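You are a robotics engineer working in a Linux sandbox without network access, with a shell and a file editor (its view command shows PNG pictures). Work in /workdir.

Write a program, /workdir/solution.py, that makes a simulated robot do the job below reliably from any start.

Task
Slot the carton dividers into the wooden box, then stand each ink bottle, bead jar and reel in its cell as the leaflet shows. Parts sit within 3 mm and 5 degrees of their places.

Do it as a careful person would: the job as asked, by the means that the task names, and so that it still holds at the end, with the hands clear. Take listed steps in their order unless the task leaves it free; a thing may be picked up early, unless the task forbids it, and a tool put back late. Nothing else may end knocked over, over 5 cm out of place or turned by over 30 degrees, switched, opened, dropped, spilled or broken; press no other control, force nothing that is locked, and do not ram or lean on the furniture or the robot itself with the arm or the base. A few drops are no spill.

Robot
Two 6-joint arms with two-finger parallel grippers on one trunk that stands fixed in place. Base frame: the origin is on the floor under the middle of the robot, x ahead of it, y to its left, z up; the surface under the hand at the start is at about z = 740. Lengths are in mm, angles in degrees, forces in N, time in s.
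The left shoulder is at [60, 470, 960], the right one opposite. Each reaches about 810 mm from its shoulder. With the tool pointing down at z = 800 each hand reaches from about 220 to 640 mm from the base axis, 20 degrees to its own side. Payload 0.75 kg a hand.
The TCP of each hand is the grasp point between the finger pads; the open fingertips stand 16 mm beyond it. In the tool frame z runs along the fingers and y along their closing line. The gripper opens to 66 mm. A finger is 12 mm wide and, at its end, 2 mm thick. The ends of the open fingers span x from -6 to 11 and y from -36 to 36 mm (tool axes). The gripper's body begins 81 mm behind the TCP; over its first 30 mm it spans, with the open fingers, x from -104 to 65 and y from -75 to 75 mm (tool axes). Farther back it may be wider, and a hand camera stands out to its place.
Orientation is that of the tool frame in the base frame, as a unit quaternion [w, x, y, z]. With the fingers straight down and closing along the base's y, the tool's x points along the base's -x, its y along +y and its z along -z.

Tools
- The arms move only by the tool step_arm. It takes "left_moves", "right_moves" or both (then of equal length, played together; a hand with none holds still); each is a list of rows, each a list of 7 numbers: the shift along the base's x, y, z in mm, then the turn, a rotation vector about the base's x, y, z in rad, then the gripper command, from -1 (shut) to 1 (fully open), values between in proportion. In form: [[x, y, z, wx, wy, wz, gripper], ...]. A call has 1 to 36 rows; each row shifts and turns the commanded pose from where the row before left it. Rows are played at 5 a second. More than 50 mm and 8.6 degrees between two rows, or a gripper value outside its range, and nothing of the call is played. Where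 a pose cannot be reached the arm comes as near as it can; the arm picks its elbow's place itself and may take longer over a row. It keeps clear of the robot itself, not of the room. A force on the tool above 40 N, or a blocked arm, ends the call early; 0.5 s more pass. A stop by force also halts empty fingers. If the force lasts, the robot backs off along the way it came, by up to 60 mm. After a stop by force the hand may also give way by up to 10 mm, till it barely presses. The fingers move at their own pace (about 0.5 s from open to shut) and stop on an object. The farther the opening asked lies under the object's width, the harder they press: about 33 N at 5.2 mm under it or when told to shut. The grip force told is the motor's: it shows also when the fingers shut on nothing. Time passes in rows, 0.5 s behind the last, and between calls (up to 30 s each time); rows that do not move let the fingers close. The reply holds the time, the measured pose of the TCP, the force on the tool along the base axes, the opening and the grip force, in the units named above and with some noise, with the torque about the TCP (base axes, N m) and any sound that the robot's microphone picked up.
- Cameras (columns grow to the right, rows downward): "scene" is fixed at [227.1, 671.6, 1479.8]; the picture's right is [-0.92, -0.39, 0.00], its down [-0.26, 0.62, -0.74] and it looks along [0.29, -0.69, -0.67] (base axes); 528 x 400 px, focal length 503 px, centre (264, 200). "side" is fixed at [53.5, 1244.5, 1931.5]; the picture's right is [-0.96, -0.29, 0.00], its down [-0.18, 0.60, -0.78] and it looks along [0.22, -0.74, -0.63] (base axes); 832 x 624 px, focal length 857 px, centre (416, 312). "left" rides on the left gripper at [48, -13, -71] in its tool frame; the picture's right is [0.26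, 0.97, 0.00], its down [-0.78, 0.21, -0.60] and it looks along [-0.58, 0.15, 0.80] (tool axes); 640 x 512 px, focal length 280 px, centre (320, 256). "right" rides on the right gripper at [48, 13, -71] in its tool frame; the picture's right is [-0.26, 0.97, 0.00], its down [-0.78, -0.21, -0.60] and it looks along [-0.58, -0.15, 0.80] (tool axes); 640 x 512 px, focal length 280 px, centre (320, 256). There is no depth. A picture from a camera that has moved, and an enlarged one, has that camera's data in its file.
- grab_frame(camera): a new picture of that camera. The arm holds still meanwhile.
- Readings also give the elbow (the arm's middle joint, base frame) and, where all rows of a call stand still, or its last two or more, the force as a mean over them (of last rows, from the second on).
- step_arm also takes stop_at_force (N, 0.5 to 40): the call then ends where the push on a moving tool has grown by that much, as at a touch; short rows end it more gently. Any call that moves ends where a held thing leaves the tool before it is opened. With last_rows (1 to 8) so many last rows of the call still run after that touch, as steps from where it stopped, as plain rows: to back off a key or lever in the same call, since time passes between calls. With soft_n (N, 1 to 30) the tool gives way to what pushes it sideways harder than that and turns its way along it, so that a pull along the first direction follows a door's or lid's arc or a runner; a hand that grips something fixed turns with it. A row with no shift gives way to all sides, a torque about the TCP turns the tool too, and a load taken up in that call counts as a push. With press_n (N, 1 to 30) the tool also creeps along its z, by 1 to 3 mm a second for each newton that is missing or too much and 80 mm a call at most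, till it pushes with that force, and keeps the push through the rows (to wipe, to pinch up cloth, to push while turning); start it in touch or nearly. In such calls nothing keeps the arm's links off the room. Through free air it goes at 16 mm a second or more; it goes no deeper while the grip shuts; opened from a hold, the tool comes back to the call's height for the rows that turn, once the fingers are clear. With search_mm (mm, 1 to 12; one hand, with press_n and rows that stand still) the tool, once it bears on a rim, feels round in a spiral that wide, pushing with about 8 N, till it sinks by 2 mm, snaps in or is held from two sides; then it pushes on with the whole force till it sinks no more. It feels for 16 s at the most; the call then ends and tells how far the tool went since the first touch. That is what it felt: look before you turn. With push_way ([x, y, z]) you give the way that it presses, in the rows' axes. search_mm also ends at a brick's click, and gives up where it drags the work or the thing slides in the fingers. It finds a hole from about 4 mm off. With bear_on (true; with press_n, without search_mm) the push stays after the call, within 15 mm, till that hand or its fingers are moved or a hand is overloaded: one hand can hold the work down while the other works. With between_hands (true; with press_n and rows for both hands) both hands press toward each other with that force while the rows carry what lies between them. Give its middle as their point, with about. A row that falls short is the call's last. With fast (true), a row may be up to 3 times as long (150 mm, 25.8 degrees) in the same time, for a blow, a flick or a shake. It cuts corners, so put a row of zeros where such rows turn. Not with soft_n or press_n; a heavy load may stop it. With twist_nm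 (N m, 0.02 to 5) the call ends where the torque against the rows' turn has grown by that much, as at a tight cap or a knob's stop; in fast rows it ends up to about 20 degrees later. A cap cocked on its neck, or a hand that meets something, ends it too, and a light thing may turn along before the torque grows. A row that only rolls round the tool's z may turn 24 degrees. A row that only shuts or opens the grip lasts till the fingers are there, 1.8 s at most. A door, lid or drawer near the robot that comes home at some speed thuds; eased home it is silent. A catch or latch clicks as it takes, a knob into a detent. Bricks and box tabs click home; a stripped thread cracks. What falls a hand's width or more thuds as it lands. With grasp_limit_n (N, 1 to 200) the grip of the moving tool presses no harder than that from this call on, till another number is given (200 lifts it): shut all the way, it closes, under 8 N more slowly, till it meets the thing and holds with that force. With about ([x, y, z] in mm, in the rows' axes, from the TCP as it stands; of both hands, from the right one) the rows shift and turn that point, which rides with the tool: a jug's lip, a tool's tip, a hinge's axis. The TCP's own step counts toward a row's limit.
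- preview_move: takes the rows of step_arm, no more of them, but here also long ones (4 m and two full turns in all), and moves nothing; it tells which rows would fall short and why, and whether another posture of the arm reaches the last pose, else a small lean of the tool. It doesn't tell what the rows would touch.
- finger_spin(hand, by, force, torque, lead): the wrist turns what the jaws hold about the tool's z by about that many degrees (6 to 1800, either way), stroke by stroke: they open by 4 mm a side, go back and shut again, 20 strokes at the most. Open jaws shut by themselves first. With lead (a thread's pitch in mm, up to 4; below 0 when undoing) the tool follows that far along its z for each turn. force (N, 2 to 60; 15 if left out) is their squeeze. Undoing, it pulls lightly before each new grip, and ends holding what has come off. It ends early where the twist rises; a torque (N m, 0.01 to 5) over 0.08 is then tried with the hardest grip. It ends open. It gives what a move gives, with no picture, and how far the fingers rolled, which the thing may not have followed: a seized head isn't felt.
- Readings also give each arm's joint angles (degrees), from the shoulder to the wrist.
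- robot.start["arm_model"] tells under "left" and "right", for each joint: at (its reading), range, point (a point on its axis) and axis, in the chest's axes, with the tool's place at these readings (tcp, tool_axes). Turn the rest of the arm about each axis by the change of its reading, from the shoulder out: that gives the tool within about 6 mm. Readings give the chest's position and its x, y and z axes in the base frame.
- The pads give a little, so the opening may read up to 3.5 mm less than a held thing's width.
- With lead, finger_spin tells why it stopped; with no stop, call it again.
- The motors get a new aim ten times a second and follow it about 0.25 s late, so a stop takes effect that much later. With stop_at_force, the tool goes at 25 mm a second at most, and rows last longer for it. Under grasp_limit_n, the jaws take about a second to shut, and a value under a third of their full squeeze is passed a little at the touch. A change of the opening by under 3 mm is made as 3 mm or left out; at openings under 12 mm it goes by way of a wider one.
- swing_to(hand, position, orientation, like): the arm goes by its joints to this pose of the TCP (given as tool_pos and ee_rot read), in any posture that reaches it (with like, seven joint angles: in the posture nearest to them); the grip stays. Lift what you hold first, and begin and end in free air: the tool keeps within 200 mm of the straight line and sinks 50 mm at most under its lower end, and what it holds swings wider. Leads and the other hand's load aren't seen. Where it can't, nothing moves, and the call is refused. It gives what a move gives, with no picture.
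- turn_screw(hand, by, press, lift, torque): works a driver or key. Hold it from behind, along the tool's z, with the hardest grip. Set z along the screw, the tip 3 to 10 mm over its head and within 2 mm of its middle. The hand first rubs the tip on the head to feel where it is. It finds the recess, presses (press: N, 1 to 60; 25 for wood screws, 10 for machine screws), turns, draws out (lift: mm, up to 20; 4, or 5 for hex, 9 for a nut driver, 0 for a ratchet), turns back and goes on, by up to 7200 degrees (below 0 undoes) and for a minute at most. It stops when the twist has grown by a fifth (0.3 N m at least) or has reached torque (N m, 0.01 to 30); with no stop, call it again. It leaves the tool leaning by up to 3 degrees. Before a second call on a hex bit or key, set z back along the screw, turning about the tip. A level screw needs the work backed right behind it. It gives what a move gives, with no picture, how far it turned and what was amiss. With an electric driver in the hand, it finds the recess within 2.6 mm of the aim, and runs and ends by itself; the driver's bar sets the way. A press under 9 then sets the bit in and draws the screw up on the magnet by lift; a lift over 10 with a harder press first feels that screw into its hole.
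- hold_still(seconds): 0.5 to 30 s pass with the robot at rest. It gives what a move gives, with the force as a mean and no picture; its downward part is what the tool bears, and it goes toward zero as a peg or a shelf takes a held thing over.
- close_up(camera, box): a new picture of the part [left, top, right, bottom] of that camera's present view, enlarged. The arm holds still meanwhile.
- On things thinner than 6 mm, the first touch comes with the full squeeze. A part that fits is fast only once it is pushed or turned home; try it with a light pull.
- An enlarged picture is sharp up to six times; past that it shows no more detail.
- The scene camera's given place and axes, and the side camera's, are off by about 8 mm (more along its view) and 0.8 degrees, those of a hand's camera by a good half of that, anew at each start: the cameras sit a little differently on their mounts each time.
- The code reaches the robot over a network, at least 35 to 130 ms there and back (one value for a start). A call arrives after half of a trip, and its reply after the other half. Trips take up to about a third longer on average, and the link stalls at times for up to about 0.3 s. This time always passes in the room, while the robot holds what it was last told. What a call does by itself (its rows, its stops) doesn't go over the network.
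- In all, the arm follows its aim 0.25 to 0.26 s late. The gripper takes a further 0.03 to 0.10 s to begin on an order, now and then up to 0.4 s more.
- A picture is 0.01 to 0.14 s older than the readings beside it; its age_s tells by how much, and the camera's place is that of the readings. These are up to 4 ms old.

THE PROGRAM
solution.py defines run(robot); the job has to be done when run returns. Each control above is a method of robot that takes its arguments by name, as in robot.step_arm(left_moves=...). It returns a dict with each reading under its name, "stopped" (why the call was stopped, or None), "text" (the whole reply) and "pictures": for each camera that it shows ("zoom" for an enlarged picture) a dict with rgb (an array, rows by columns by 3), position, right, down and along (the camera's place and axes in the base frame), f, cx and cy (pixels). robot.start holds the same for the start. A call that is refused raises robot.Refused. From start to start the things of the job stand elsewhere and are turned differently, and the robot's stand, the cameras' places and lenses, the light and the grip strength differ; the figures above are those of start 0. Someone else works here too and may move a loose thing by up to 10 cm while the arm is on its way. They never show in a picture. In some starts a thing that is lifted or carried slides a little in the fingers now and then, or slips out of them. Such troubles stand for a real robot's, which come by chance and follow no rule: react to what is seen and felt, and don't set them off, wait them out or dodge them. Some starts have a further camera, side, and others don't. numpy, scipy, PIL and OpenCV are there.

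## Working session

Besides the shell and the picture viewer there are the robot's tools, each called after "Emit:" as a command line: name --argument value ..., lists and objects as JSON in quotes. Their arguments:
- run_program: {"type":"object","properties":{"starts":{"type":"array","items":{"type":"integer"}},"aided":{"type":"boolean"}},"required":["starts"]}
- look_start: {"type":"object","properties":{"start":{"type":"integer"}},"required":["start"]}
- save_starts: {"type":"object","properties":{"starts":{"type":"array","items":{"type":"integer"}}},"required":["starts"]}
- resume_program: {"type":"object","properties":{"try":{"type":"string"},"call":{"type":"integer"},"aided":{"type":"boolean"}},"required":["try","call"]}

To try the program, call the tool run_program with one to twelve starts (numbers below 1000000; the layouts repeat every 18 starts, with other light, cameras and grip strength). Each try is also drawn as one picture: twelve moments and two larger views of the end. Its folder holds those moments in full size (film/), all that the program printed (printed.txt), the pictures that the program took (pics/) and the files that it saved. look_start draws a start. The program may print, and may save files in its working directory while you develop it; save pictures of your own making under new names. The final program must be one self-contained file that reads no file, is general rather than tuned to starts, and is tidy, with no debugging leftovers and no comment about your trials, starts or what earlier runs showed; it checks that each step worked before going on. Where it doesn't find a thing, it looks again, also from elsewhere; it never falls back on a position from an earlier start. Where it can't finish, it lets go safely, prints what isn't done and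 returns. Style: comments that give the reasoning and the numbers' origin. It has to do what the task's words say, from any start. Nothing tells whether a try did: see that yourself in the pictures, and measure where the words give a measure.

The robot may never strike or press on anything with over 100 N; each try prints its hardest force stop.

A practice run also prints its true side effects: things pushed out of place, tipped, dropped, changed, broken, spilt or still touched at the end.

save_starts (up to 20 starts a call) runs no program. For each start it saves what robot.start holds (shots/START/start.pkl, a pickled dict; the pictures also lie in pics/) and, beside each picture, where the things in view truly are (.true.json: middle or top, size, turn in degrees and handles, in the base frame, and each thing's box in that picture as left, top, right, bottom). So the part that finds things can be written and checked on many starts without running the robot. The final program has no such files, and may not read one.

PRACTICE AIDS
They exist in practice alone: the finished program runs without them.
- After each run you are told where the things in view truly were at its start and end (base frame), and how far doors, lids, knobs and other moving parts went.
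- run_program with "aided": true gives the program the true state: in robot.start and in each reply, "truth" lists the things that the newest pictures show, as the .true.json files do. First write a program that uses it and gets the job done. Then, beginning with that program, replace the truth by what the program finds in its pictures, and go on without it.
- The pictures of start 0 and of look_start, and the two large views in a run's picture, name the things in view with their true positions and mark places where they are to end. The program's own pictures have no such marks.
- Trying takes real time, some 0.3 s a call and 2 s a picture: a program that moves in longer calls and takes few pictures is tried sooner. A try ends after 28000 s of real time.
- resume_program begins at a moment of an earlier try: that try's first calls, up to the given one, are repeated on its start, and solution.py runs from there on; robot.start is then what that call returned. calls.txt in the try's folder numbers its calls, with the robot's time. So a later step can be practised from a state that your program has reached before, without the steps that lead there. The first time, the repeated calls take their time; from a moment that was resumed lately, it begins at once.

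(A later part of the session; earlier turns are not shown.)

```bash
cd /workdir && cat src/09_job* && cat lib.py && cat exp/t35.py exp/t37.py
```

```text
# ---------------------------------------------------------------- the job

class Job(Placer):

    # Where a hand looks on its side: x and y from the mat's middle, and how it is turned.
    TOUR = ((-80, 260, 0), (70, 300, -20), (-190, 300, 0), (-200, 150, -60), (-200, 30, -10), (0, 90, -10))

    def __init__(self, robot, scene):
        super().__init__(robot, scene)
        self.unfound, self.tours = [], 0
        self.mishaps = (Failed, robot.Refused, np.linalg.LinAlgError)       # the last: a picture with too little to fit
        # Far rows first and the middle before the sides: a leaning hand then passes over empty cells.
        self.order = sorted(scene.items, key=lambda item: (-item.home.p[0], abs(item.home.p[1])))

    def know_hand(self, arm):
        """Measure where the camera sits on the hand, and what the opening reads with nothing in the fingers."""
        x, y, _ = self.TOUR[0]
        self.travel(arm, viewpoints(self.scene, arm, self.scene.mat([x, -arm.sign * y, 20]), 300)[0])
        arm.set_grip(0, 0, 0)
        arm.empty = arm.opening
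        say("empty", arm.empty, arm.squeeze)  #DEV
        for opening in (24, 34, 16):
            pictures = []
            for step in (opening, OPEN):
                arm.set_grip(step)
                pictures.append(arm.picture())
            if arm.measure_mount(pictures):
                return
        print(f"The {arm.hand} fingers can't be made out; going by the camera's nominal place.")

    def find_in(self, views, enough):
        views = [view for view in views if view and view.located]
        if views:
            Finder(self.scene, views).all_lost(enough)
        say("found; lost:", [t.name for t in self.scene.lost()], np.array([getattr(t, "score", 0) for t in self.scene.items]))  #DEV

    def search(self):
        """Look for all that is missing: where it last was, then everywhere, from other angles each time.

        Chance likenesses score up to 0.62, so a poor match only counts once there is no better one anywhere.
        """
        scene, views = self.scene, []
        for thing in scene.lost():
            if thing.last_pose and not thing.pose:
                spot = np.r_[thing.last_pose(thing.middle)[:2], MAT_Z + 20]
                arms = self.arms if scene.in_box(spot) else self.nearest(spot)[:1]
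                views += [self.look_at(arm, spot, 270, 10, turn) for arm in arms for turn in (20, -45)]
                self.find_in(views, 0.68)
        for enough in (0.62, 0.52):
            if scene.lost():
                shift, swing = ((0, 0), (50, -35), (-30, 30))[self.tours % 3]
                for arm in self.arms:
                    views += [self.look_at(arm, scene.mat([x + shift, -arm.sign * (y - shift), 20]), 290, 10, turn + swing)
                              for x, y, turn in self.TOUR]
                    self.park(arm)
                self.tours += 1
                self.find_in(views, enough)
        self.unfound = scene.lost()
        scene.racks = scene.racks or [Rack(divider.pose) for divider in scene.dividers if divider.pose]

    def recover(self):
        """After a failed step: note what has left a hand, and get both hands up and clear."""
        for arm in self.arms:
            if arm.held and not self.has_it(arm):
                arm.held.lose()
                arm.held = None
        for arm in self.arms:
            if self.lowest(arm, arm.pose) < CRUISE - 10:
                self.rise(arm)

    def plan(self, part, direct, held):
        """The part to move next, and how. That is a neighbour if it stands in the way."""
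        scene, mover = self.scene, held or part
        if isinstance(mover, Divider):
            return mover, plan_divider(scene, self.arms, mover)
        if mover is not part:
            return mover, plan_item(scene, self.arms, mover, False, part)
        hop = plan_item(scene, self.arms, part, direct)
        if cost_of(hop) > 5 * REGRASP and not held:
            return plan_making_room(scene, self.arms, part, direct, cost_of(hop)) or (part, hop)
        return part, hop

    def carry_out(self, part, hop):
        say(part.name, hopstr(hop))  #DEV
        if hop.arm.held is not part:
            self.take(part, hop)
        if isinstance(part, Divider):
            (self.slot_in if hop.last else self.hand_over)(part, hop)
        else:
            (self.stand_in_cell if hop.last else self.set_down)(part, hop)

    def bring(self, part, direct=True):
        """Hop by hop to its place or, if not direct, to a resting place. Tells whether it is in its place.

        After a mishap, look and plan anew.
        """
        scene, failures = self.scene, 0
        for _ in range(20):
            try:
                self.recover()
                if set(scene.lost()) - set(self.unfound):
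                    self.search()
                held = next((arm.held for arm in self.arms if arm.held), None)
                if not part.pose or not scene.box.pose or failures > 5 or (not held and scene.error(part) < GOOD):
                    break
                mover, hop = self.plan(part, direct, held)
                if not hop:
                    print(f"No way to move the {mover.name} just now.")
                    break
                self.carry_out(mover, hop)
                if not direct and mover is part and not hop.arm.held:
                    break
            except self.mishaps as failure:
                print(f"While bringing the {part.name}: {failure}.")
                failures += 1
        self.empty_hands()
        return scene.error(part) < ALLOWED

    def empty_hands(self):
        """Put down whatever is still held: an item on a free spot, a divider back in a rack."""
        for attempt, arm in itertools.product(range(4), self.arms):
            try:
                self.recover()
                thing = arm.held
                if thing:
                    places = resting_places(self.scene, thing) if isinstance(thing, Item) else [
                        Place(rack.pose) for rack in self.scene.racks if self.scene.distance(rack.pose([15 * Z]), thing)[0] > 3]
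                    hops = [cheapest_hop(self.scene, [arm], thing, [Place(thing.pose), place]) for place in places]
                    if any(hops) and attempt < 2:
                        self.set_down(thing, min(hops, key=cost_of))
                    else:
                        self.lay_down(arm)
            except self.mishaps as failure:
                print(f"While emptying the {arm.hand} hand: {failure}.")

    def fetch_from_behind(self):
        """An item behind the box is reached low over it. Where earlier ones would bar that, it comes forward now."""
        scene = self.scene
        for n, item in enumerate(self.order):
            if n and item.pose and scene.box.pose and norm(item.centre - scene.box.centre) < 300:
                with scene.supposing({earlier: scene.box.pose @ earlier.home for earlier in self.order[:n]}):
                    in_turn = cost_of(plan_item(scene, self.arms, item))
                if in_turn > REGRASP:
                    with scene.supposing({earlier: None for earlier in self.order[:n]}):
                        free, fetched = (cost_of(plan_item(scene, self.arms, item, direct)) for direct in (True, False))
                    say("behind?", item.name, in_turn, free, fetched)  #DEV
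                    if free + 1.5 < in_turn and fetched < in_turn + REGRASP / 2:
                        self.bring(item, direct=False)

    def check_box(self):
        """Measure all that is in the box afresh, from above."""
        scene, views = self.scene, []
        for arm in self.arms:
            view = self.look_at(arm, scene.box.pose([0, -30 * arm.sign, 40]), 210, 12)
            if view and view.located:
                views.append(self.zoom(arm, scene.box))
            self.park(arm)
        if views:
            self.confirm(scene.box, views, 1.2)
            for part in scene.parts:
                if scene.error(part) < IN_CELL:
                    if isinstance(part, Divider):
                        self.measure_seat(part, views)
                    elif self.refit(part, views) is False:
                        part.lose()
        say("errors", np.array([scene.error(part) for part in scene.parts]), scene.mat.local(scene.box.pose.p), rotvec(scene.mat.R.T @ scene.box.pose.R) / DEG)  #DEV

    def undone(self):
        return [part for part in self.scene.dividers + self.order if self.scene.error(part) >= GOOD]

    def work(self):
        for arm in self.arms:
            self.know_hand(arm)
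        for divider in self.scene.dividers:     # the short ones lock the long ones in, so none can be made up for later
            if not any(self.bring(divider) for _ in range(3)):
                raise Failed(f"a {divider.name} can't be slotted in")
        self.fetch_from_behind()
        for _ in range(4):
            for part in self.undone():
                self.bring(part)
            self.unfound = []
            try:
                if self.scene.box.pose:
                    self.check_box()
            except self.mishaps as failure:
                print(f"While checking the box: {failure}.")
            if not self.undone():
                return


def run(robot):
    robot = Spy(robot)  #DEV
    job = Job(robot, Scene(find_mat(View(robot.start["pictures"]["scene"]))))
    try:
        job.work()
    except job.mishaps as failure:
        print(f"Stopping: {failure}.")
        job.empty_hands()
    except Abort:  #DEV
        print("ABORTED")  #DEV
    finally:  #DEV
        dump()  #DEV
    wrong = [part.name for part in job.undone() if job.scene.error(part) > ALLOWED]
    print(" " * 3000)  #DEV
    print("Not in place: " + ", ".join(wrong) + "." if wrong else "All parts are in place.")
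import sys,glob; sys.path.insert(0,'/workdir')
from dev import *
for _f in sorted(glob.glob('/workdir/src/[0-9]*.py')): exec(compile(open(_f).read(),_f,'exec'))
OFF={0:0,1:50,2:100,3:0,4:0,5:-50,6:0,7:0,8:0,9:0,10:100,11:-50,12:0,13:100,14:50,15:0,16:-100,17:0}
def true_mat(s): return Pose([544.7,-15.25+OFF[s%18],749.])
def draw(view,pts,col=(0,255,0),im=None,k=2):
    if im is None: im=cv2.resize(view.rgb,None,fx=k,fy=k,interpolation=cv2.INTER_CUBIC)
    for u in view.px(pts):
        if np.abs(u).max()<1e4: cv2.circle(im,tuple(np.round(((u+.5)*k-.5)*16).astype(int).tolist()),12,col,-1,cv2.LINE_AA,4)
    return im
def vrect(v,*a): return rect(v.rgb,v.pose.p,v.pose.R,v.f,*(v.centre+.5),*a)
def loadlog(run): return pickle.load(open(run+'/log.pkl','rb'))
def picfiles(run): return [f for f in sorted(glob.glob(f'{run}/pics/*.png'),key=lambda f:int(f.split('/')[-1].split('_')[0])) if '/000_' not in f]
def loadview(run,n,L=None,true=False):
    l=[l for l in (L or loadlog(run)) if l['kind']=='view' and l['n']==n][0]
    v=View(loadpic(picfiles(run)[n-1])); v.pose=Pose(*l['mount']); v.opening=l['opening']; Arm.hide_fingers(v,v)
    v.pose=Pose(*l['cam']); v.light=l['light']; v.located=l['located']; v.l=l; v.mat=Pose(*l['mat'])
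    if true: T=true_mat(int(run.split('start')[-1])); v.pose=T@v.mat.inv()@v.pose; v.mat=T
    return v
def last(s): return sorted(glob.glob(f'runs/*_start{s}'))[-1]
def truth0(s):
    T={}
    for f in glob.glob(f'shots/{s%18}/pics/*.true.json')+glob.glob(f'shots/{s%18}/*.true.json'):
        j=json.load(open(f)); j=j if isinstance(j,list) else j['things']
        for t in j:
            if 'divider' not in t['name']: T[t['name'].split()[0]]=t
    B={17:(323,-245,766),1:(345,-257,766),2:(398.7,-204.4,775),3:(377,-373,766),11:(337.5,-307.4,766),13:(348,-185,756),14:(352,-298,756),16:(285,-391,766),4:(440,-237,775),6:(461,-353,775)}
    if s%18 in B: c=B[s%18]; T['black']=dict(centre=np.array(c,float),tilt=90*(c[2]==756),yaw=90)
    return T
def allviews(run,true=True,zoom=False):
    L=loadlog(run); return [loadview(run,l['n'],L,true) for l in L if l['kind']=='view' and (zoom or not l.get('zoom'))]
def true_scene(s):
    S=Scene(true_mat(s)); T=truth0(s)
    for it in S.items:
        if it.colour in T:
            t=T[it.colour]; R=np.eye(3) if t['tilt']<30 else rot_z(t['yaw']*DEG+np.pi/2)@rot_y(np.pi/2)
            if R[2,2]<.5 and R[:,2]@((t['centre']-S.mat.p)*[1,1,0])<0: R=rot_z(np.pi)@R
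            it.pose=Pose(t['centre']-R@it.middle,R)
    return S
SURV=[17,19,20,21,22,24,29,31,32,34]
class FakeRobot:
    Refused=KeyError
    def __init__(s,n): s.start=pickle.load(open(f'shots/{n%18}/start.pkl','rb'))
def full_scene(s):
    S=true_scene(s); S.box.pose=Pose([525,-15+OFF[s%18],749])
    for d,x in zip(S.dividers,(565,605,445,485,525)): d.pose=Pose([x,245+OFF[s%18],749],rot_z(-np.pi/2)); S.racks.append(Rack(d.pose))
    return S,Hands(FakeRobot(s),S).arms
def scene_of(v):
    S=Scene(v.mat)
    for t,p in zip([S.box]+S.dividers+S.items,v.l['things']): t.pose=p and Pose(*p)
    return S
def overlay(run,ns,cols=2,w=900,names=None,crop=None):
    from mont import mont
    L=loadlog(run); ims=[]
    for n in ns:
        v=loadview(run,n,L); S=scene_of(v); im=None
        for t in S.things():
            if names is None or any(k in t.name for k in names):
                p,_,f=outline_at(t,t.pose,v); f=f&S.in_sight(t)(v,p)&v.shows(v.px(p)); im=draw(v,p[f],im=im,k=3)
        if im is None: im=draw(v,np.zeros((0,3)),k=3)
        if crop: im=np.ascontiguousarray(im[crop[1]*3:crop[3]*3,crop[0]*3:crop[2]*3])
        cv2.putText(im,'%d %s %s'%(n,v.l['hand'],v.l.get('by')),(5,40),0,1.3,(255,255,0),2); ims.append(im)
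    mont('pics/m.png',ims,cols,w)
def plays(run,t0,t1):
    np.set_printoptions(precision=1,suppress=True,linewidth=220)
    for l in loadlog(run):
        if l['kind']=='play' and t0<l['t']<t1: print('%.0f'%l['t'],l['hand'][0],l['rows'],Pose(l['p'],l['R'])(PAD),'o',l['opening'],'F',l['force'].round(),'q',(l['q']/DEG).round(),'off',(l['q']-l['aim'])/DEG,'trim',l['trim'][:3]/DEG)
from lib import *
rows=[]
for run in sorted(glob.glob('runs/01[6-9]_*')+glob.glob('runs/021_*')):
    try: L=loadlog(run)
    except Exception: continue
    for h in ('left','right'):
        V=[l for l in L if l['kind']=='view' and l['hand']==h and not l.get('zoom')]
        G=np.array([l['light']+MAT_COLOUR for l in V if l['by']=='grid'])
        r=G[:,0]-G[:,1]; y=G[:,1]-G[:,2]
        rows.append((np.median(r),np.median(y),r.min(),r.max(),y.min(),y.max(),np.median(G.mean(1)),len(G)/len(V),run,h))
rows.sort()
for r in rows[:8]+rows[-4:]: print(np.round(r[:8],2),*r[8:])
rows.sort(key=lambda r:r[1]); print()
for r in rows[:4]+rows[-4:]: print(np.round(r[:8],2),*r[8:])
rows.sort(key=lambda r:r[7]); print()
for r in rows[:8]+rows[-2:]: print(np.round(r[:8],2),*r[8:])
A=np.array([r[:2] for r in rows]); print(len(A),A.mean(0),A.std(0),np.corrcoef(A.T))
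from lib import *
rng=np.random.default_rng(0); rows=[]
old=mat_coloured
def wide(log):
    red, yellow = log[..., 0] - log[..., 1], log[..., 1] - log[..., 2]
    return (red > 0.1) & (red < 0.48) & (yellow > 0.06) & (yellow < 0.5)&(red+yellow>0.3)
F=sorted(glob.glob('runs/01[5789]_*/pics/000_scene.png')+glob.glob('runs/021_*/pics/000_scene.png'))
for f in F:
    s=int(f.split('start')[1].split('/')[0]); p=loadpic(f); v=View(p); T=true_mat(s)
    uv=v.px(T(GRID_AT)); c=np.median(sample(v.log,uv[v.inside(uv)]),0)
    uv=v.px(T(GRID_AT*[.2,1,1]-[220,0,9])); t=sample(v.log,uv[v.inside(uv)]); t=np.median(t[t.mean(1)>np.median(t.mean(1))],0)
    o=[]
    for cast in ([1,1,1],[.93,1,1.03],[1.05,1,.92]):
        q=dict(p); q['rgb']=np.clip(p['rgb']*cast,0,255).astype(np.uint8); v=View(q)
        for mc in (old,wide):
            import lib; lib.mat_coloured=mc; m=find_mat(v); o.append(norm(m.p-T.p)+abs(rotvec(m.R)[2])*300)
    rows.append(np.r_[s,-np.diff(c),c.mean(),-np.diff(t),t.mean(),o])
R=np.array(rows); print(R.mean(0),R.std(0),R.min(0),R.max(0),sep='\n'); print(R[(R[:,7:]>60).any(1)])
```

```bash
cd /workdir && cat src/01_base* src/03_arm*
```

```text
"""Slot the dividers into the supply box, then stand the bottles, jars and reels in their cells.

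The arms' readings are off by several degrees, so nothing is placed by them alone. Each hand picture is
fitted to the grid printed on the work mat, which tells where the hand truly is; the box, the parts and
the fingers are measured in the same pictures. The readings only bridge the way from one picture to the
next. Lengths are in mm and angles in rad, unless said otherwise.
"""
import itertools
from contextlib import contextmanager, suppress

import cv2
import numpy as np
from scipy.linalg import eigvalsh
from scipy.optimize import least_squares
from scipy.spatial.distance import cdist
from scipy.spatial.transform import Rotation

DEG = np.pi / 180
X, Y, Z = np.eye(3)

TABLE_Z = 740.0                     # from the robot's description
MAT_Z = 749.0                       # the mat is 9 mm thick
MAT_HALF = np.array([150.0, 380.0])
EASEL = (170.0, 200.0)              # the leaflet leans back from this far behind the mat's middle, this far to each side
RAGS = (-200.0, 70.0, 395.0)        # they lie off both ends of the mat: between these x, and beyond this y
GRID = 20.0                         # pitch of the mat's lines; every fifth from its middle is bold


class Failed(Exception):
    """A step did not work out."""


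def unit(v):
    return v / (np.linalg.norm(v, axis=-1, keepdims=True) + 1e-12)


def norm(v):
    return np.linalg.norm(v, axis=-1)


def dot(a, b):
    return (a * b).sum(-1)


def rot_x(a):
    c, s = np.cos(a), np.sin(a)
    return np.array([[1, 0, 0], [0, c, -s], [0, s, c]])


def rot_y(a):
    c, s = np.cos(a), np.sin(a)
    return np.array([[c, 0, s], [0, 1, 0], [-s, 0, c]])


def rot_z(a):
    c, s = np.cos(a), np.sin(a)
    return np.array([[c, -s, 0], [s, c, 0], [0, 0, 1]])


def rot(vector):
    return cv2.Rodrigues(np.asarray(vector, float))[0]


def rotvec(R):
    return Rotation.from_matrix(R).as_rotvec()


def turn_between(a, b):
    """The shortest rotation vector that takes one direction to another."""
    return unit(np.cross(a, b)) * np.arctan2(norm(np.cross(a, b)), a @ b)


def wrap(a):
    return (a + np.pi) % (2 * np.pi) - np.pi


class Pose:
    """A rigid frame: origin p, axes in the columns of R. Calling it maps its points outward."""

    def __init__(self, p=(0, 0, 0), R=np.eye(3)):
        self.p, self.R = np.array(p, float), R

    def __matmul__(self, other):
        return Pose(self.p + self.R @ other.p, self.R @ other.R)

    def __call__(self, points):
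        return np.asarray(points, float) @ self.R.T + self.p

    def local(self, points):
        return (points - self.p) @ self.R

    def inv(self):
        return Pose(-self.R.T @ self.p, self.R.T)

    def shifted(self, d):
        return Pose(self.p + d, self.R)

    def nudged(self, d):
        """Shifted by d[:3] and turned about its own origin by d[3:], both in the outer axes."""
        return Pose(self.p + d[:3], rot(d[3:]) @ self.R)

    def minus(self, other):
        """The nudge that takes the other pose to this one."""
        return np.r_[self.p - other.p, rotvec(self.R @ other.R.T)]


# ---------------------------------------------------------------- the arms

# Link lengths as in the arm model. The upper arm is cranked: 300 mm up and 59.55 mm ahead.
UPPER, CRANK, FORE, HAND = np.hypot(59.55, 300), np.arctan2(300, 59.55), 300.0, 199.74
STRAIGHT = np.pi / 2 - CRANK        # the elbow's reading when the arm is stretched
LINK_TO_TOOL = np.array([[0.0, 0, 1], [0, 1, 0], [-1, 0, 0]])
OPEN = 66.0
PAD = np.array([2.85, 0, 9.0])      # where the fingers bear on a thing: near their tips, as they toe in

# Joints in the order waist, shoulder, elbow, forearm roll, wrist, hand roll. A joint rests anywhere within
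# STICKS of where its aim would put it, and lands within about SCATTER when it does move.
STICKS = np.array([0.25, 0.70, 0.40, 0.06, 0.06, 0.12]) * DEG
SCATTER = np.array([0.08, 0.13, 0.15, 0.1, 0.1, 0.1]) * DEG
SAG = np.array([0, 0.095, 0.095, 0.6, 0.5, 0]) * DEG       # how far it hangs under its aim, per N m
RANGES = np.array([[-174.5, -103, 14, -174.5, -104, -174.5], [174.5, 69.8, 177, 174.5, 125.5, 174.5]]) * DEG

# A finger's corners: tool x, outward from half the opening, tool z. It is a wedge, and toes in by 6 degrees.
TIP_NEAR, TIP_FAR, TIP_OUTER = (7.74, -0.17, 15.4), (-2.04, -0.17, 15.4), (7.74, 2.04, 15.4)
ROOT_FAR, BACK_OUTER = (-24.05, 5.98, -45), (13.52, 15.14, -14)
FINGER_OUTLINE = along_lines([(TIP_NEAR, TIP_FAR), (TIP_FAR, ROOT_FAR), (TIP_OUTER, BACK_OUTER)], 1.25)
FINGER_HULL = np.array([TIP_NEAR, TIP_FAR, TIP_OUTER, (-2.04, 2.04, 15.4), ROOT_FAR, BACK_OUTER,
                        (-12.7, 15.1, -14), (21, 5, -45), (21, 27, -40), (-24, 27, -40),
                        (22, 6, -62), (22, 28, -62), (-24, 6, -62), (-24, 28, -62)])

# The gripper's body in the tool frame: rail, palm, the large camera housing, the hand camera.
BODY = np.array([[(-26, -50, -100), (26, 50, -62)], [(-26, -75, -104), (26, 75, -81)], [(-36, -45, -200), (36, 45, -100)],
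                 [(-111, -23, -140), (-30, 23, -92)], [(36, -24, -100), (65, 24, -68)]], float)


def on_finger(points, side, opening):
    return (np.asarray(points, float) + Y * opening / 2) * [1, side, 1]


def tool_axes(heading, lean, flipped=False):
    """Fingers down, their tips swung toward the heading by lean; the camera is behind them unless flipped."""
    return rot_z(heading) @ rot_y(-lean) @ np.diag([1.0, -1, -1] if flipped else [-1.0, 1, -1])


class Chain:
    """Kinematics of one arm."""

    def __init__(self, shoulder):
        self.shoulder = np.array(shoulder, float)

    def frames(self, q):
        """A point on each joint's axis, the axes, and the tool's pose."""
        waist = rot_z(q[0])
        elbow = self.shoulder + waist @ rot_y(q[1] - CRANK)[:, 0] * UPPER
        fore = waist @ rot_y(q[1] + q[2] - np.pi / 2) @ rot_x(q[3])
        wrist = elbow + fore[:, 0] * FORE
        R = fore @ rot_y(q[4]) @ rot_x(q[5]) @ LINK_TO_TOOL
        points = np.array([self.shoulder, self.shoulder, elbow, wrist, wrist, wrist])
        axes = np.array([Z, waist[:, 1], waist[:, 1], fore[:, 0], fore[:, 1], R[:, 2]])
        return points, axes, Pose(wrist + R[:, 2] * HAND, R)

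    def forward(self, q):
        return self.frames(q)[2]

    def jacobian(self, q, point=(0, 0, 0)):
        points, axes, tool = self.frames(q)
        return np.r_[np.cross(axes, tool(point) - points).T, axes.T]

    def load(self, q):
        """Gravity's torque on each joint in N m, with rough link masses: only its course matters."""
        points, axes, tool = self.frames(q)
        shoulder, elbow, wrist = points[1:4]
        torque = np.zeros(6)
        for kg, at, joints in ((0.8, 0.3 * shoulder + 0.7 * elbow, 2), (1.1, (elbow + wrist) / 2, 3),
                               (1.1, tool([-13, 0, -114]), 6)):
            lever = at - points[:joints]
            torque[:joints] += 9.81e-3 * kg * (lever[:, 0] * axes[:joints, 1] - lever[:, 1] * axes[:joints, 0])
        return torque

    def inverse(self, pose, near=None):
        """The joints for a pose or an array of poses, elbow up. Out of reach, the arm is all but stretched."""
        x, y, z = np.moveaxis(pose.R, -1, 0)
        w = pose.p - z * HAND - self.shoulder
        d = np.clip(norm(w), 50, UPPER + FORE - 1.5)
        waist, rise = np.arctan2(w[..., 1], w[..., 0]), np.arctan2(w[..., 2], norm(w[..., :2]))
        upper = rise + np.arccos((UPPER ** 2 + d * d - FORE ** 2) / (2 * UPPER * d))
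        fore = rise - np.arccos((FORE ** 2 + d * d - UPPER ** 2) / (2 * FORE * d))
        ahead = np.stack([np.cos(fore) * np.cos(waist), np.cos(fore) * np.sin(waist), np.sin(fore)], -1)
        side = np.stack([-np.sin(waist), np.cos(waist), 0 * waist], -1)
        q = np.stack([waist, CRANK - upper, STRAIGHT + upper - fore,
                      np.arctan2(dot(side, z), dot(np.cross(side, ahead), z)), np.arccos(np.clip(dot(ahead, z), -1, 1)),
                      np.arctan2(dot(ahead, y), -dot(ahead, x))], -1)
        return q if near is None else near + wrap(q - near)


class Arm:
    """One arm: what it reads, where it truly is, and moves that make up for its friction."""

    # Expected size of what makes the readings wrong: six joint zeros, six gives under load, the mat's place.
    ERRORS = np.r_[0.02, 0.03, 0.035, 0.04, 0.04, 0.04, 1e-6, 0.001, 0.003, 0.01, 0.01, 0.03, 25, 25, 3]
    TRUST = np.diag([1 / 0.7] * 3 + [1 / 0.003] * 3) ** 2       # with these fitted, the model is good to 0.7 mm

    def __init__(self, robot, hand):
        self.robot, self.hand, self.sign = robot, hand, (-1 if hand == "left" else 1)
        start = robot.start
        self.chain = Chain(np.add(start["chest position"], start["arm_model"][hand]["point"][1]))
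        self.read(start)
        told = self.chain.forward(self.q).inv() @ View(start["pictures"][hand]).told
        self.mount = Pose([48, 12.7 * self.sign, -70.8], told.R)
        self.errors, self.samples = np.zeros(len(self.ERRORS)), []
        self.rest, self.rest_at = np.zeros(6), self.q     # what the last picture adds to the model, and where
        self.trim = np.zeros(6)                           # learnt part of how far the joints hang off their aim
        self.aim_q, self.aim_known = self.q, False        # rows count from the aim, which no reading tells
        self.grip = OPEN
        self.held, self.width = None, 0.0                 # the thing in the fingers
        self.gripped, self.slid = Pose(), np.zeros(6)     # its pose in the tool when taken, and its shift since
        self.empty = 0.0                                  # what the opening reads when shut on nothing
        self.view, self.light = None, np.zeros(3)         # the last picture, until the arm moves on
        self.partner = None

    def read(self, reply):
        """Take the joints from a reply, sharpened by the tool's pose, which is told more finely."""
        j, s = np.radians(reply[self.hand + "_joint angles"]), self.sign
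        q = np.array([s * j[0], j[1], j[3], s * j[4], j[5], s * j[6]])
        told = Pose(reply[self.hand + "_tool_pos"], Rotation.from_quat(np.roll(reply[self.hand + "_ee_rot"], -1)).as_matrix())
        weight = np.array([1 / 0.07] * 3 + [1 / 0.0006] * 3)
        J = self.chain.jacobian(q) * weight[:, None]
        self.q = q + np.linalg.solve(J.T @ J + np.eye(6) / 0.0007 ** 2, J.T @ (weight * told.minus(self.chain.forward(q))))
        self.opening = reply[self.hand + "_gripper_width"]
        self.squeeze = reply[self.hand + "_finger_force"]  #DEV
        self.force = np.array(reply[self.hand + "_ft_force"], float)  #DEV

    # -- where the hand truly is

    def modelled(self, q, errors, load):
        return self.chain.forward(q + errors[:6] + errors[6:12] * load).shifted(errors[12:])

    def nearness(self, q):
        return np.exp(-(((q - self.rest_at) / [0.3, 0.5, 0.9, 0.9, 0.9, 1.2]) ** 2).sum())

    def true_pose(self, q):
        return self.modelled(q, self.errors, self.chain.load(q)).nudged(self.rest * self.nearness(q))

    @property
    def pose(self):
        return self.true_pose(self.q)

    def hold_after(self, slid):
        return Pose(PAD).nudged(slid) @ Pose(-PAD) @ self.gripped

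    @property
    def hold(self):
        """The held thing's pose in the tool."""
        return self.hold_after(self.slid)

    def rough_joints(self, pose):
        return self.chain.inverse(pose.shifted(-self.errors[12:])) - self.errors[:6]

    def actual_joints(self, pose):
        """The angles that the end stops go by. Near full stretch they are up to 5 degrees off the readings,
        which agree best with the pictures in the middle of the arm's reach."""
        q = self.chain.inverse(Pose(self.chain.shoulder + [400, 0, -100], tool_axes(0, 0)))
        return self.chain.inverse(pose.shifted(self.chain.forward(q).p - self.modelled(q, self.errors, self.chain.load(q)).p))

    def joints(self, pose, near=None):
        """The readings at which the hand truly has this pose."""
        q = self.rough_joints(pose)
        q = q if near is None else near + wrap(q - near)
        plain = pose.nudged(-self.rest * self.nearness(q)).shifted(-self.errors[12:])
        return self.chain.inverse(plain, q) - self.errors[:6] - self.errors[6:12] * self.chain.load(q)

    def blend(self, expected, seen, info):
        return expected.nudged(np.linalg.solve(info + self.TRUST, info @ seen.minus(expected)))

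    def learn(self, camera, info):
        """Take in a picture's true camera pose: refit the model at a new posture, keep the rest as local."""
        if all(np.abs(self.q - s[0]).max() > 12 * DEG for s in self.samples) and len(self.samples) < 40:
            # The picture's and the model's errors add up. A strip of grid leaves some directions wholly open.
            sizes, directions = np.linalg.eigh(self.TRUST - self.TRUST @ np.linalg.solve(self.TRUST + info, self.TRUST))
            weight = (directions * np.sqrt(sizes.clip(0))).T
            self.samples.append((self.q, self.chain.load(self.q), camera, weight))

            def misses(e):
                return np.concatenate([e] + [w @ seen.minus(self.modelled(q, e * self.ERRORS, load) @ self.mount)
                                             for q, load, seen, w in self.samples])
            self.errors = self.ERRORS * least_squares(misses, self.errors / self.ERRORS, loss="soft_l1", f_scale=2,
                                                      max_nfev=30 if len(self.samples) < 5 else 3).x
            self.rest = np.zeros(6)
        camera = self.blend(self.pose @ self.mount, camera, info)
        self.rest = (camera @ self.mount.inv()).minus(self.modelled(self.q, self.errors, self.chain.load(self.q)))
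        self.rest_at = self.q
        return camera

    def picture(self):
        view = View(self.robot.grab_frame(camera=self.hand)["pictures"][self.hand])
        view.pose, view.opening = self.mount, self.opening
        self.hide_fingers(view)
        view.pose = self.pose @ self.mount
        return view

    def close_up(self, points, margin=14):
        """An enlarged picture around the points, from where the last whole picture was taken."""
        whole = self.view
        uv, size = whole.px(points), np.array(whole.hidden.shape[::-1])
        half = size / 2 * np.clip(((np.ptp(uv, axis=0) + 2 * margin) / size).max(), 1 / 5, 1)
        middle = np.clip((uv.min(0) + uv.max(0)) / 2, half, size - half)
        box = [int(round(v)) for v in np.r_[middle - half, middle + half]]
        view = View(self.robot.close_up(camera=self.hand, box=box)["pictures"]["zoom"])
        view.pose, view.opening = self.mount, self.opening
        self.hide_fingers(view)
        view.pose, view.light, view.located = whole.pose @ whole.told.inv() @ view.told, whole.light, whole.located
        return view

    def hide_fingers(self, view):
        for side in (-1, 1):
            view.paint(view.hidden, on_finger(FINGER_HULL, side, self.opening))
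        view.hidden = cv2.dilate(view.hidden, np.ones((7, 7)), iterations=round(view.f / 280))

    def measure_mount(self, views):
        """Where the camera sits on the hand, from the fingers' outlines at different openings."""
        told = self.mount

        def outline(x, view):
            points, ways = FINGER_OUTLINE
            sides = np.repeat([-1, 1], len(points))
            camera = start.nudged(x)
            back = told @ camera.inv()
            inner_shows = view.opening / 2 - sides * camera.p[1] > 8
            return (back(np.concatenate([on_finger(points, s, view.opening) for s in (-1, 1)])),
                    np.concatenate([on_finger(ways, s, 0) for s in (-1, 1)]) @ back.R.T,
                    inner_shows | np.tile(points[:, 0] > TIP_NEAR[0], 2))

        def contrast(shift):
            total = 0
            for view, red in zip(views, reds):
                points, ways, facing = outline(np.r_[shift, 0, 0, 0], view)
                uv, normal = image_normals(view, points[facing], ways[facing])
                total += np.minimum(np.abs(np.subtract(*sample(red, np.stack([uv + 3 * normal, uv - 3 * normal])))), 0.5).mean()
            return total
        start, reds = told, [blur(v.log[..., 0], 1) for v in views]
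        for view in views:
            view.pose, view.hidden = told, np.zeros_like(view.hidden)
        start = told.shifted(max(itertools.product(np.arange(-12.5, 13, 2.5), repeat=3), key=contrast))
        fit = fit_edges(outline, [3, 3, 3, 0.005, 0.005, 0.005], views, (8, 4, 2, 2))
        if fit.share > 0.6:
            self.mount = start.nudged(fit.x)
        return fit.share > 0.6

    # -- moving

    def hang(self, q):
        return SAG * self.chain.load(q) + self.trim

    def renew_aim(self):
        """Tell the robot outright to stay where it is. If it refuses, that is still the best guess of its aim."""
        self.trim = np.clip(self.trim, -0.4 * DEG, 0.4 * DEG)       # more than that was making up for a wrong aim
        self.aim_q = q = np.clip(self.q - self.hang(self.q), *RANGES)
        pose, s = self.chain.forward(q), self.sign
        with suppress(self.robot.Refused):
            reply = self.robot.swing_to(hand=self.hand, position=pose.p.tolist(),
                                        orientation=np.roll(Rotation.from_matrix(pose.R).as_quat(), 1).tolist(),
                                        like=np.degrees([s * q[0], q[1], 0, q[2], s * q[3], q[4], s * q[5]]).tolist())
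            self.read(reply)
            note("swing", self, reply=reply)  #DEV
            self.aim_known = not reply["stopped"]

    def play(self, aims, grips):
        """Send joint aims and openings, one a row. Gives what went wrong, if anything did."""
        self.view = None
        for first in range(0, len(aims), 36):
            sent = np.clip(aims[first:first + 36], *RANGES)
            poses = [self.chain.forward(q) for q in [self.aim_q, *sent]]
            rows = [[*pose.minus(before).tolist(), float(np.clip(2 * grip / OPEN - 1, -1, 1))]
                    for before, pose, grip in zip(poses, poses[1:], grips[first:])]
            reply = self.robot.step_arm(**{self.hand + "_moves": rows})
            self.aim_q, self.grip = sent[-1], grips[first + len(rows) - 1]
            self.read(reply)
            self.partner.read(reply)
            note("play", self, reply=reply, rows=len(rows))  #DEV
            if reply["stopped"] or "out of reach" in reply["text"]:     # either way, the robot has changed its aims
                self.aim_known = self.partner.aim_known = False
                self.renew_aim()
                return str(reply["stopped"] or "out of reach")
        return None

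    def follow(self, path, moving=True, opening=None, touching=False):
        """Go through these joint readings, with each aim ahead by as much as the joint sticks."""
        if not self.aim_known:
            self.renew_aim()
        begin, last, way, aims = self.q, self.q, np.zeros(6), []
        for q in path:
            way = np.where(np.abs(q - last) > 1e-5, np.sign(q - last), way) * moving
            aims += self.between(aims[-1] if aims else self.aim_q, q - self.hang(q) + way * STICKS, 48, 8.3 * DEG)
            last = q
        long_way = norm(self.chain.forward(last).p - self.chain.forward(begin).p) > 25
        rest = 2 if opening not in (None, self.grip) else int(long_way)
        stopped = self.play(aims + aims[-1:] * rest, [self.grip] * len(aims) + [opening or self.grip] * rest)
        if not stopped and not touching:
            # A joint that has slid shows where the middle of its play lies; one that stuck shows a limit.
            miss, slid = self.q - last, way * (self.q - begin) > 0.06 * DEG
            note("miss", self, miss=miss)  #DEV
            share = np.where(slid, 0.5, np.where(way != 0, 0.8, 0.3))
            self.trim = np.clip(self.trim + share * np.clip(miss, -DEG, DEG), -1.8 * DEG, 1.8 * DEG)
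            if np.abs(miss).max() > 5 * DEG:        # twice what friction and lag explain
                self.aim_known = False
                return "it did not arrive"
        return stopped

    def between(self, a, b, mm, rad):
        """Even steps in the joints from a to b, none longer for the tool than given."""
        n = int(np.abs(b - a).max() / (12 * DEG)) + 1
        while True:
            path = [a + (b - a) * t for t in np.linspace(0, 1, n + 1)]
            poses = [self.chain.forward(q) for q in path]
            steps = np.array([p.minus(o) for o, p in zip(poses, poses[1:])])
            worst = max(norm(steps[:, :3]).max() / mm, norm(steps[:, 3:]).max() / rad)
            if worst <= 1:
                return path[1:]
            n = max(n + 1, int(np.ceil(n * worst)))

    def straight(self, begin, q, end, mm):
        """Joint readings along the straight way between two true poses."""
        d, path = end.minus(begin), []
        n = int(np.ceil(max(norm(d[:3]) / mm, norm(d[3:]) / (6 * DEG), 1e-3)))
        for t in np.linspace(0, 1, n + 1)[1:]:
            q = self.joints(begin.nudged(d * t), q)
            path.append(q)
        return path

    def line(self, goal, mm=12.0, **options):
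        """Straight to a true pose, by mm a row. A joint that has next to nothing to do stays stuck."""
        path = self.straight(self.pose, self.q, goal, mm)
        return self.follow(path, np.abs(np.array(path) - self.q).max(0) > 0.6 * SCATTER, **options)

    def through(self, goals, mm):
        """Straight from goal to goal, where the tool may touch something: what it then misses is not learnt."""
        path, pose = [self.q], self.pose
        for goal in goals:
            path += self.straight(pose, path[-1], goal, mm)
            pose = goal
        return self.follow(path[1:], np.abs(np.array(path) - self.q).max(0) > 0.6 * SCATTER, touching=True)

    def miss(self, goal, point):
        """Shift of a point of the tool, and turn, that are still lacking."""
        pose = self.pose
        return np.r_[goal(point) - pose(point), rotvec(goal.R @ pose.R.T)]

    def nudge(self, goal, within, point):
        """One small correction, by those joints that serve best: a heavy one that moves adds its scatter."""
        J, miss, plans = self.chain.jacobian(self.q, point) / within[:, None], self.miss(goal, point) / within, []
        for heavy in itertools.product((0, 1), repeat=3):
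            moving = np.array(heavy + (1, 1, 1))
            A = J * moving
            step = np.linalg.solve(A.T @ A + np.eye(6) / (8 * DEG) ** 2, A.T @ miss)
            plans.append((((A @ step - miss) ** 2).sum() + ((A * SCATTER) ** 2).sum(), step))
        return self.follow([self.q + min(plans, key=lambda plan: plan[0])[1]])

    def set_grip(self, *openings):
        """Work the fingers, with the heavy joints' aims in the middle of their play, where they stay put."""
        if not self.aim_known:
            self.renew_aim()
        q = self.aim_q + (STICKS > 0.2 * DEG) * np.clip(self.q - self.hang(self.q) - self.aim_q, -2 * DEG, 2 * DEG)
        return self.play([q] * (len(openings) + 1), [openings[0], *openings])


def limits(flat, height, tilt, yaw=None):
    """Limits for settle: mm sideways and in height, degrees of tilt and of yaw."""
    return np.array([flat, flat, height, tilt * DEG, tilt * DEG, (yaw or tilt) * DEG])
```

```bash
cd /workdir && cat src/07_hands* 
```

```text
# ---------------------------------------------------------------- looking, moving, taking and letting go

ALONG_PADS = np.array([1, 0, 1, 0, 1, 0])       # the shifts and the turn by which a held thing can slide


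class Hands:
    """Both arms in the scene."""

    def __init__(self, robot, scene):
        self.robot, self.scene = robot, scene
        self.arms = left, right = [Arm(robot, "left"), Arm(robot, "right")]
        left.partner, right.partner = right, left

    def nearest(self, point):
        return sorted(self.arms, key=lambda arm: norm(point - arm.errors[12:] - arm.chain.shoulder))

    # -- looking

    def look(self, arm):
        """A picture from the hand, located by the mat's grid or, failing that, by the box."""
        view, practice = arm.picture(), len(arm.samples)
        expected = view.pose  #DEV
        self.carry_along()
        # How far the arm's model may be off shrinks as it learns from more postures.
        mm, rad = (16, 0.05) if practice == 0 else (5, 0.02) if practice < 4 else (3, 0.01)
        info = locate_view(view, self.scene.mat, self.cover(view), mm, rad)
        if info is not None:
            arm.light = view.light
        elif practice >= 4 and self.scene.box.pose:
            info = self.locate_by_box(view)
        if info is not None:
            view.pose = arm.learn(view.pose, info)
        by = "-" if info is None else "grid" if view.light is arm.light else "box"  #DEV
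        view.light, view.located = arm.light, info is not None
        arm.view = view
        self.hide_other_hand(arm, view)
        self.carry_along()
        noteview(self, arm, view, by=by, moved=view.pose.minus(expected))  #DEV
        return view

    def zoom(self, arm, thing):
        """An enlarged picture. The arm creeps a little as it stands, so the grid is used again where it shows."""
        view = arm.close_up(thing.pose(thing.hull))
        self.hide_other_hand(arm, view)
        expected, info = view.pose, GridFit(view, self.scene.mat, self.cover(view)).refine()
        view.pose = expected if info is None else arm.blend(expected, view.pose, info)
        noteview(self, arm, view, zoom=True)  #DEV
        return view

    def cover(self, view):
        mask = view.hidden.copy()
        for thing in self.scene.things():
            view.paint(mask, thing.pose(thing.hull))
        return mask

    def hide_other_hand(self, arm, view):
        other = arm.partner
        for points in [corners(*block) for block in BODY] + [on_finger(FINGER_HULL, s, other.opening) for s in (-1, 1)]:
            view.paint(view.hidden, other.pose(points))

    def carry_along(self):
        for arm in self.arms:
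            if arm.held:
                arm.held.pose = arm.pose @ arm.hold

    def locate_by_box(self, view):
        box = self.scene.box
        fit = fit_edges(lambda x, v: outline_at(box, v.pose @ v.pose.nudged(x).inv() @ box.pose, v),
                        [1.0] * 3 + [0.004] * 3, [view], (4, 2, 2), self.scene.in_sight(box))
        if fit.hits < 30 or fit.share < 0.6:
            return None
        view.pose = view.pose.nudged(fit.x)
        return fit.info

    def look_at(self, arm, target, distance, tilt=20, turn=0, beside=False):
        """Go where the target shows well, and look. Beside the other arm, that one must stay where it is."""
        for tool in viewpoints(self.scene, arm, target, distance, tilt, turn)[:25]:
            if not beside or self.arms_gap(arm, self.route(arm, tool)) > 25:
                self.travel(arm, tool, None if arm.held else OPEN)
                return self.look(arm)
        return None

    # -- moving

    def lowest(self, arm, pose):
        """How far down the hand reaches, with what it holds, even if that has swivelled a little."""
        points = [BODY_POINTS, finger_points(OPEN)]
        if arm.held:
            points += [arm.hold_after(arm.slid + [0, 0, 0, 0, a * DEG, 0])(arm.held.hull) for a in (-12, 12)]
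        return pose(np.concatenate(points))[:, 2].min()

    def raised(self, arm, pose, height=CRUISE):
        return pose.shifted(Z * max(0, height - self.lowest(arm, pose)))

    def route(self, arm, goal):
        """Joint readings for the way straight up, across by the joints, and down to the goal or to cruise height."""
        for height in CRUISE + np.array([0, 20, 45, 80]):
            up = []
            if self.lowest(arm, arm.pose) < height - 5:
                up = arm.straight(arm.pose, arm.q, self.raised(arm, arm.pose, height), 18)
                up += up[-1:]       # the arm trails its aim by a row, and would cut the corner
            over = self.raised(arm, goal, height)
            across = arm.between(up[-1] if up else arm.q, arm.joints(over), 40, 7.5 * DEG)
            if all(self.lowest(arm, arm.true_pose(q)) > CRUISE - 6 and plate_cost(arm, q) < np.inf for q in across):
                break
        return up + across + (arm.straight(over, across[-1], self.raised(arm, goal), 18) if height > CRUISE else [])

    def arms_gap(self, arm, path):
        others = arm_balls(arm.partner, arm.partner.q)
        return min(gap_between(arm_balls(arm, q), others) for q in path)

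    def travel(self, arm, goal, opening=None):
        """To the goal, or to cruise height over it. The fingers go to the opening once they are clear."""
        path = self.route(arm, goal)
        if self.arms_gap(arm, path + [arm.joints(goal)]) < 25:
            self.park(arm.partner)
        self.check(arm, arm.follow(path, opening=opening))

    def park(self, arm):
        """Draw the hand back toward its own shoulder, which is always away from the other arm."""
        out = unit((arm.pose.p - arm.chain.shoulder) * [1, 1, 0])
        heading = np.clip(np.arctan2(out[1], out[0]), -20 * DEG, 20 * DEG)
        rest = Pose(arm.chain.shoulder + rot_z(heading) @ [330, 0, 20], tool_axes(heading, 0))
        self.check(arm, arm.follow(self.route(arm, rest)))

    def check(self, arm, stopped):
        self.carry_along()
        if arm.held and not self.has_it(arm):
            raise Failed(f"the {arm.held.name} slipped out of the {arm.hand} hand")
        if stopped:
            raise Failed(f"the {arm.hand} arm was stopped: {stopped}")

    def has_it(self, arm):
        """A divider keeps the fingers 1.1 mm apart."""
        return arm.opening > arm.empty + 0.5

    def move(self, arm, goal, mm=12.0):
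        self.check(arm, arm.line(goal, mm))

    def settle(self, arm, goal, within, point, tries):
        """Correct until that point of the tool is within six limits. After so many tries, a little more will do."""
        for n in range(2 * tries):
            if np.all(np.abs(arm.miss(goal, point)) < within + limits(1, 3, 1) * (n >= tries)):
                return
            self.check(arm, arm.nudge(goal, within, point))
            note("settle", arm, miss=arm.miss(goal, point), n=n, tries=tries)  #DEV
        arm.aim_known = False
        raise Failed(f"the {arm.hand} hand does not get to its place")

    def rise(self, arm):
        """Straight up to cruise height; slowly while the fingers, or what they hold, are still among things."""
        low = arm.pose.shifted(10 * Z)
        path = arm.straight(arm.pose, arm.q, low, 3.5)
        self.check(arm, arm.follow(path + arm.straight(low, path[-1], self.raised(arm, low), 14)))

    # -- measuring

    def refit(self, thing, views, mm=2.5):
        """Correct a resting thing's pose, good to about mm, from near pictures. Gives None if they don't show its place."""
        def fitted(mm, shift=0):
            return fit_at_rest(self.scene, thing, thing.pose.shifted(shift), views, mm, (max(3, 1.5 * mm * scale), 4, 2, 2), rise)
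        scale = max(view.f / norm(thing.centre - view.pose.p) for view in views)
        rise = 0.02 if thing is self.scene.box else 0.3 if views[0].located else 1.0
        pose, fit = fitted(mm)
        first = fit.weakest  #DEV
        if fit.share < 0.85 or fit.weakest < 0.3:       # it may have moved farther, and lie on the wrong edges
            others = [fitted(2.5 * mm)] + [fitted(mm, 2.5 * mm * way) for way in ring(4)]
            better = [(at, other) for at, other in others if other.hits > 1.15 * fit.hits and other.share > fit.share]
            pose, fit = max([(pose, fit)] + better, key=lambda found: found[1].hits * found[1].share)
        say("  refit", thing.name, views[0].located, pose(thing.middle) - thing.centre, fit.share, fit.shown, first, fit.weakest)  #DEV
        if fit.share < 0.45 or fit.hits < 10:
            return None if fit.shown < 20 else False
        if thing is self.scene.box:
            self.scene.move_box(pose)
        thing.pose = pose
        return True

    def confirm(self, thing, views, mm=2.5):
        if self.refit(thing, views, mm) is False:
            thing.lose()
            raise Failed(f"the {thing.name} is not where it was")

    def confirm_neighbours(self, thing, view):
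        """One of them that has been moved might now stand where the hand is about to go."""
        for item in self.scene.items:
            if item is not thing and item.pose and norm(item.centre - thing.centre) < 170 and view.located:
                fit = fit_at_rest(self.scene, item, item.pose, [view], 2.5, (6, 3, 2))[1]
                if fit.shown > 30 and fit.share < 0.3:
                    item.lose()
                    raise Failed(f"the {item.name} is not where it was")

    def measure_hold(self, arm, views):
        """Correct the held thing's pose in the tool. It may have slid along the pads or swivelled between them."""
        thing, tool = arm.held, arm.pose

        def fitted(start, spread):
            fit = fit_edges(lambda x, view: outline_at(thing, tool @ arm.hold_after(start + x), view), spread, views,
                            (8, 4, 2, 2), self.scene.in_sight(thing))
            colour = rim_score(thing, tool @ arm.hold_after(start + fit.x), views, 1.5)[0]
            return fit.hits / (fit.shown + 4) + colour / 4, start + fit.x, fit.weakest
        best = fitted(arm.slid * ALONG_PADS, thing.PLAY)
        first = best[0]  #DEV
        if best[0] < 0.8 or best[2] < 0.35:
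            slides = np.array(list(itertools.product(np.arange(-12, 13, 1.5), [0], np.arange(-9, 16, 1.5))))
            guesses = []
            for swivel in np.arange(-60 * DEG, 60 * DEG, 2 / thing.size):
                score = rim_score(thing, tool @ arm.hold_after(np.r_[0, 0, 0, Y * swivel]), views, 2.5, slides @ tool.R.T)
                guesses.append((score.max(), np.r_[slides[score.argmax()], Y * swivel]))
            others = [fitted(guess, 2 * thing.PLAY) for _, guess in sorted(guesses, key=lambda g: -g[0])[:4]]
            # Seen edge on, many poses look alike: the farther one is from the last, the better it has to fit.
            stayed = arm.hold_after(best[1])(thing.hull)
            best = max([best] + others, key=lambda found: found[0] + min(found[2], 0.6) / 3 - np.interp(
                norm(arm.hold_after(found[1])(thing.hull) - stayed).max(), [0, 1, 14], [0, 0.06, 0.25]))
        say("  hold", thing.name, first, best[0], best[2], best[1][:3], best[1][3:] / DEG, "opening", arm.opening)  #DEV
        if best[0] > 0.55:
            arm.slid = best[1]
            self.carry_along()
        return best[0] > 0.55

    def watch(self, arm, target, normal=None):
        """Bring the other hand where it sees from the side what this one holds, if need be along a normal."""
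        watcher, points = arm.partner, arm.held.pose(arm.held.skin)
        points, toward, turn = np.r_[points, points + target - arm.held.centre], target - watcher.chain.shoulder, 0
        if normal is not None:
            normal = normal * np.sign(normal @ toward)
            turn = 0.8 * wrap(np.arctan2(normal[1], normal[0]) - np.arctan2(toward[1], toward[0])) / DEG * watcher.sign

        def serves(view):
            sight = (target - view.pose.p) * [1, 1, 0]
            return (view.located and 130 < norm(sight) < 330 and view.shows(view.px(points)).mean() > 0.7
                    and (normal is None or unit(sight) @ normal > 0.85))
        for distance, tilt in ((270, 52), (320, 52), (250, 42), (380, 45)):
            if watcher.view and serves(watcher.view):
                return
            self.look_at(watcher, (target + arm.held.centre) / 2, distance, tilt, turn, beside=True)
        if not watcher.view:
            raise Failed(f"there is no room to watch the {arm.held.name}")

    def inspect(self, arm):
        """Measure the box and the held thing from both hands at one moment."""
        views = [self.zoom(arm.partner, arm.held), self.look(arm)]
        self.confirm(self.scene.box, views, 1.2)
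        seen = self.measure_hold(arm, views)
        if seen and arm.held.pose.p[2] > CRUISE - 15 and lid_is_at_foot(self.scene, arm.held, views[0]):
            arm.gripped = arm.gripped @ arm.held.pose.inv() @ end_for_end(arm.held)
            self.carry_along()
        return seen

    # -- taking and letting go

    def grip(self, arm, thing, grasp):
        """Centre the open fingers on the thing and shut them."""
        self.settle(arm, thing.pose @ grasp.tool, limits(0.8, 1.8, 1.2), PAD, 5)
        say("  at grasp", arm.miss(thing.pose @ grasp.tool, PAD) * [1, 1, 1, 57.3, 57.3, 57.3])  #DEV
        hold, opening = arm.pose.inv() @ thing.pose, arm.grip
        arm.set_grip(grasp.width + 4, grasp.width + 1, 0)
        say("  shut", grasp.width, arm.opening, arm.squeeze)  #DEV
        # The pads give, so the opening reads up to 3.5 mm under a thing's width.
        if not (self.has_it(arm) and grasp.width - 5 < arm.opening < grasp.width + 2.5):
            arm.set_grip(opening)
            thing.lose()
            raise Failed(f"the {arm.hand} hand missed the {thing.name}")
        pinched = hold(grasp.tool(PAD))
        arm.held, arm.width = thing, grasp.width
        arm.gripped, arm.slid = hold.shifted(-Y * pinched[1]), np.zeros(6)      # the fingers push it to their middle

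    def take(self, thing, hop):
        arm, grasp = hop.arm, hop.grasp
        thing.pose, mm = hop.start, 0.7 if isinstance(thing, Divider) else 2.5
        self.travel(arm, thing.pose @ grasp.tool, OPEN)
        view = self.look(arm)
        self.confirm(thing, [view], mm)
        self.confirm_neighbours(thing, view)
        if abs(thing.pose.R[2, 2]) < 0.5 and lid_is_at_foot(self.scene, thing, view):
            thing.pose = end_for_end(thing)
            raise Failed(f"the {thing.name} lies the other way round")
        over = self.raised(arm, thing.pose @ grasp.tool, CRUISE - 12)
        self.check(arm, arm.line(over, opening=grasp.width + 2 * hop.gape))
        self.settle(arm, over, limits(hop.gape / 4, 4, 1.5), PAD, 4)
        self.move(arm, (thing.pose @ grasp.tool).shifted(2 * Z), 9)
        self.confirm(thing, [self.look(arm)], mm)
        self.grip(arm, thing, grasp)
        self.rise(arm)

    def let_go(self, arm):
        self.carry_along()
        arm.held = None
        arm.set_grip(arm.opening, arm.opening + 3, arm.width + 2 * LET_GO)
```

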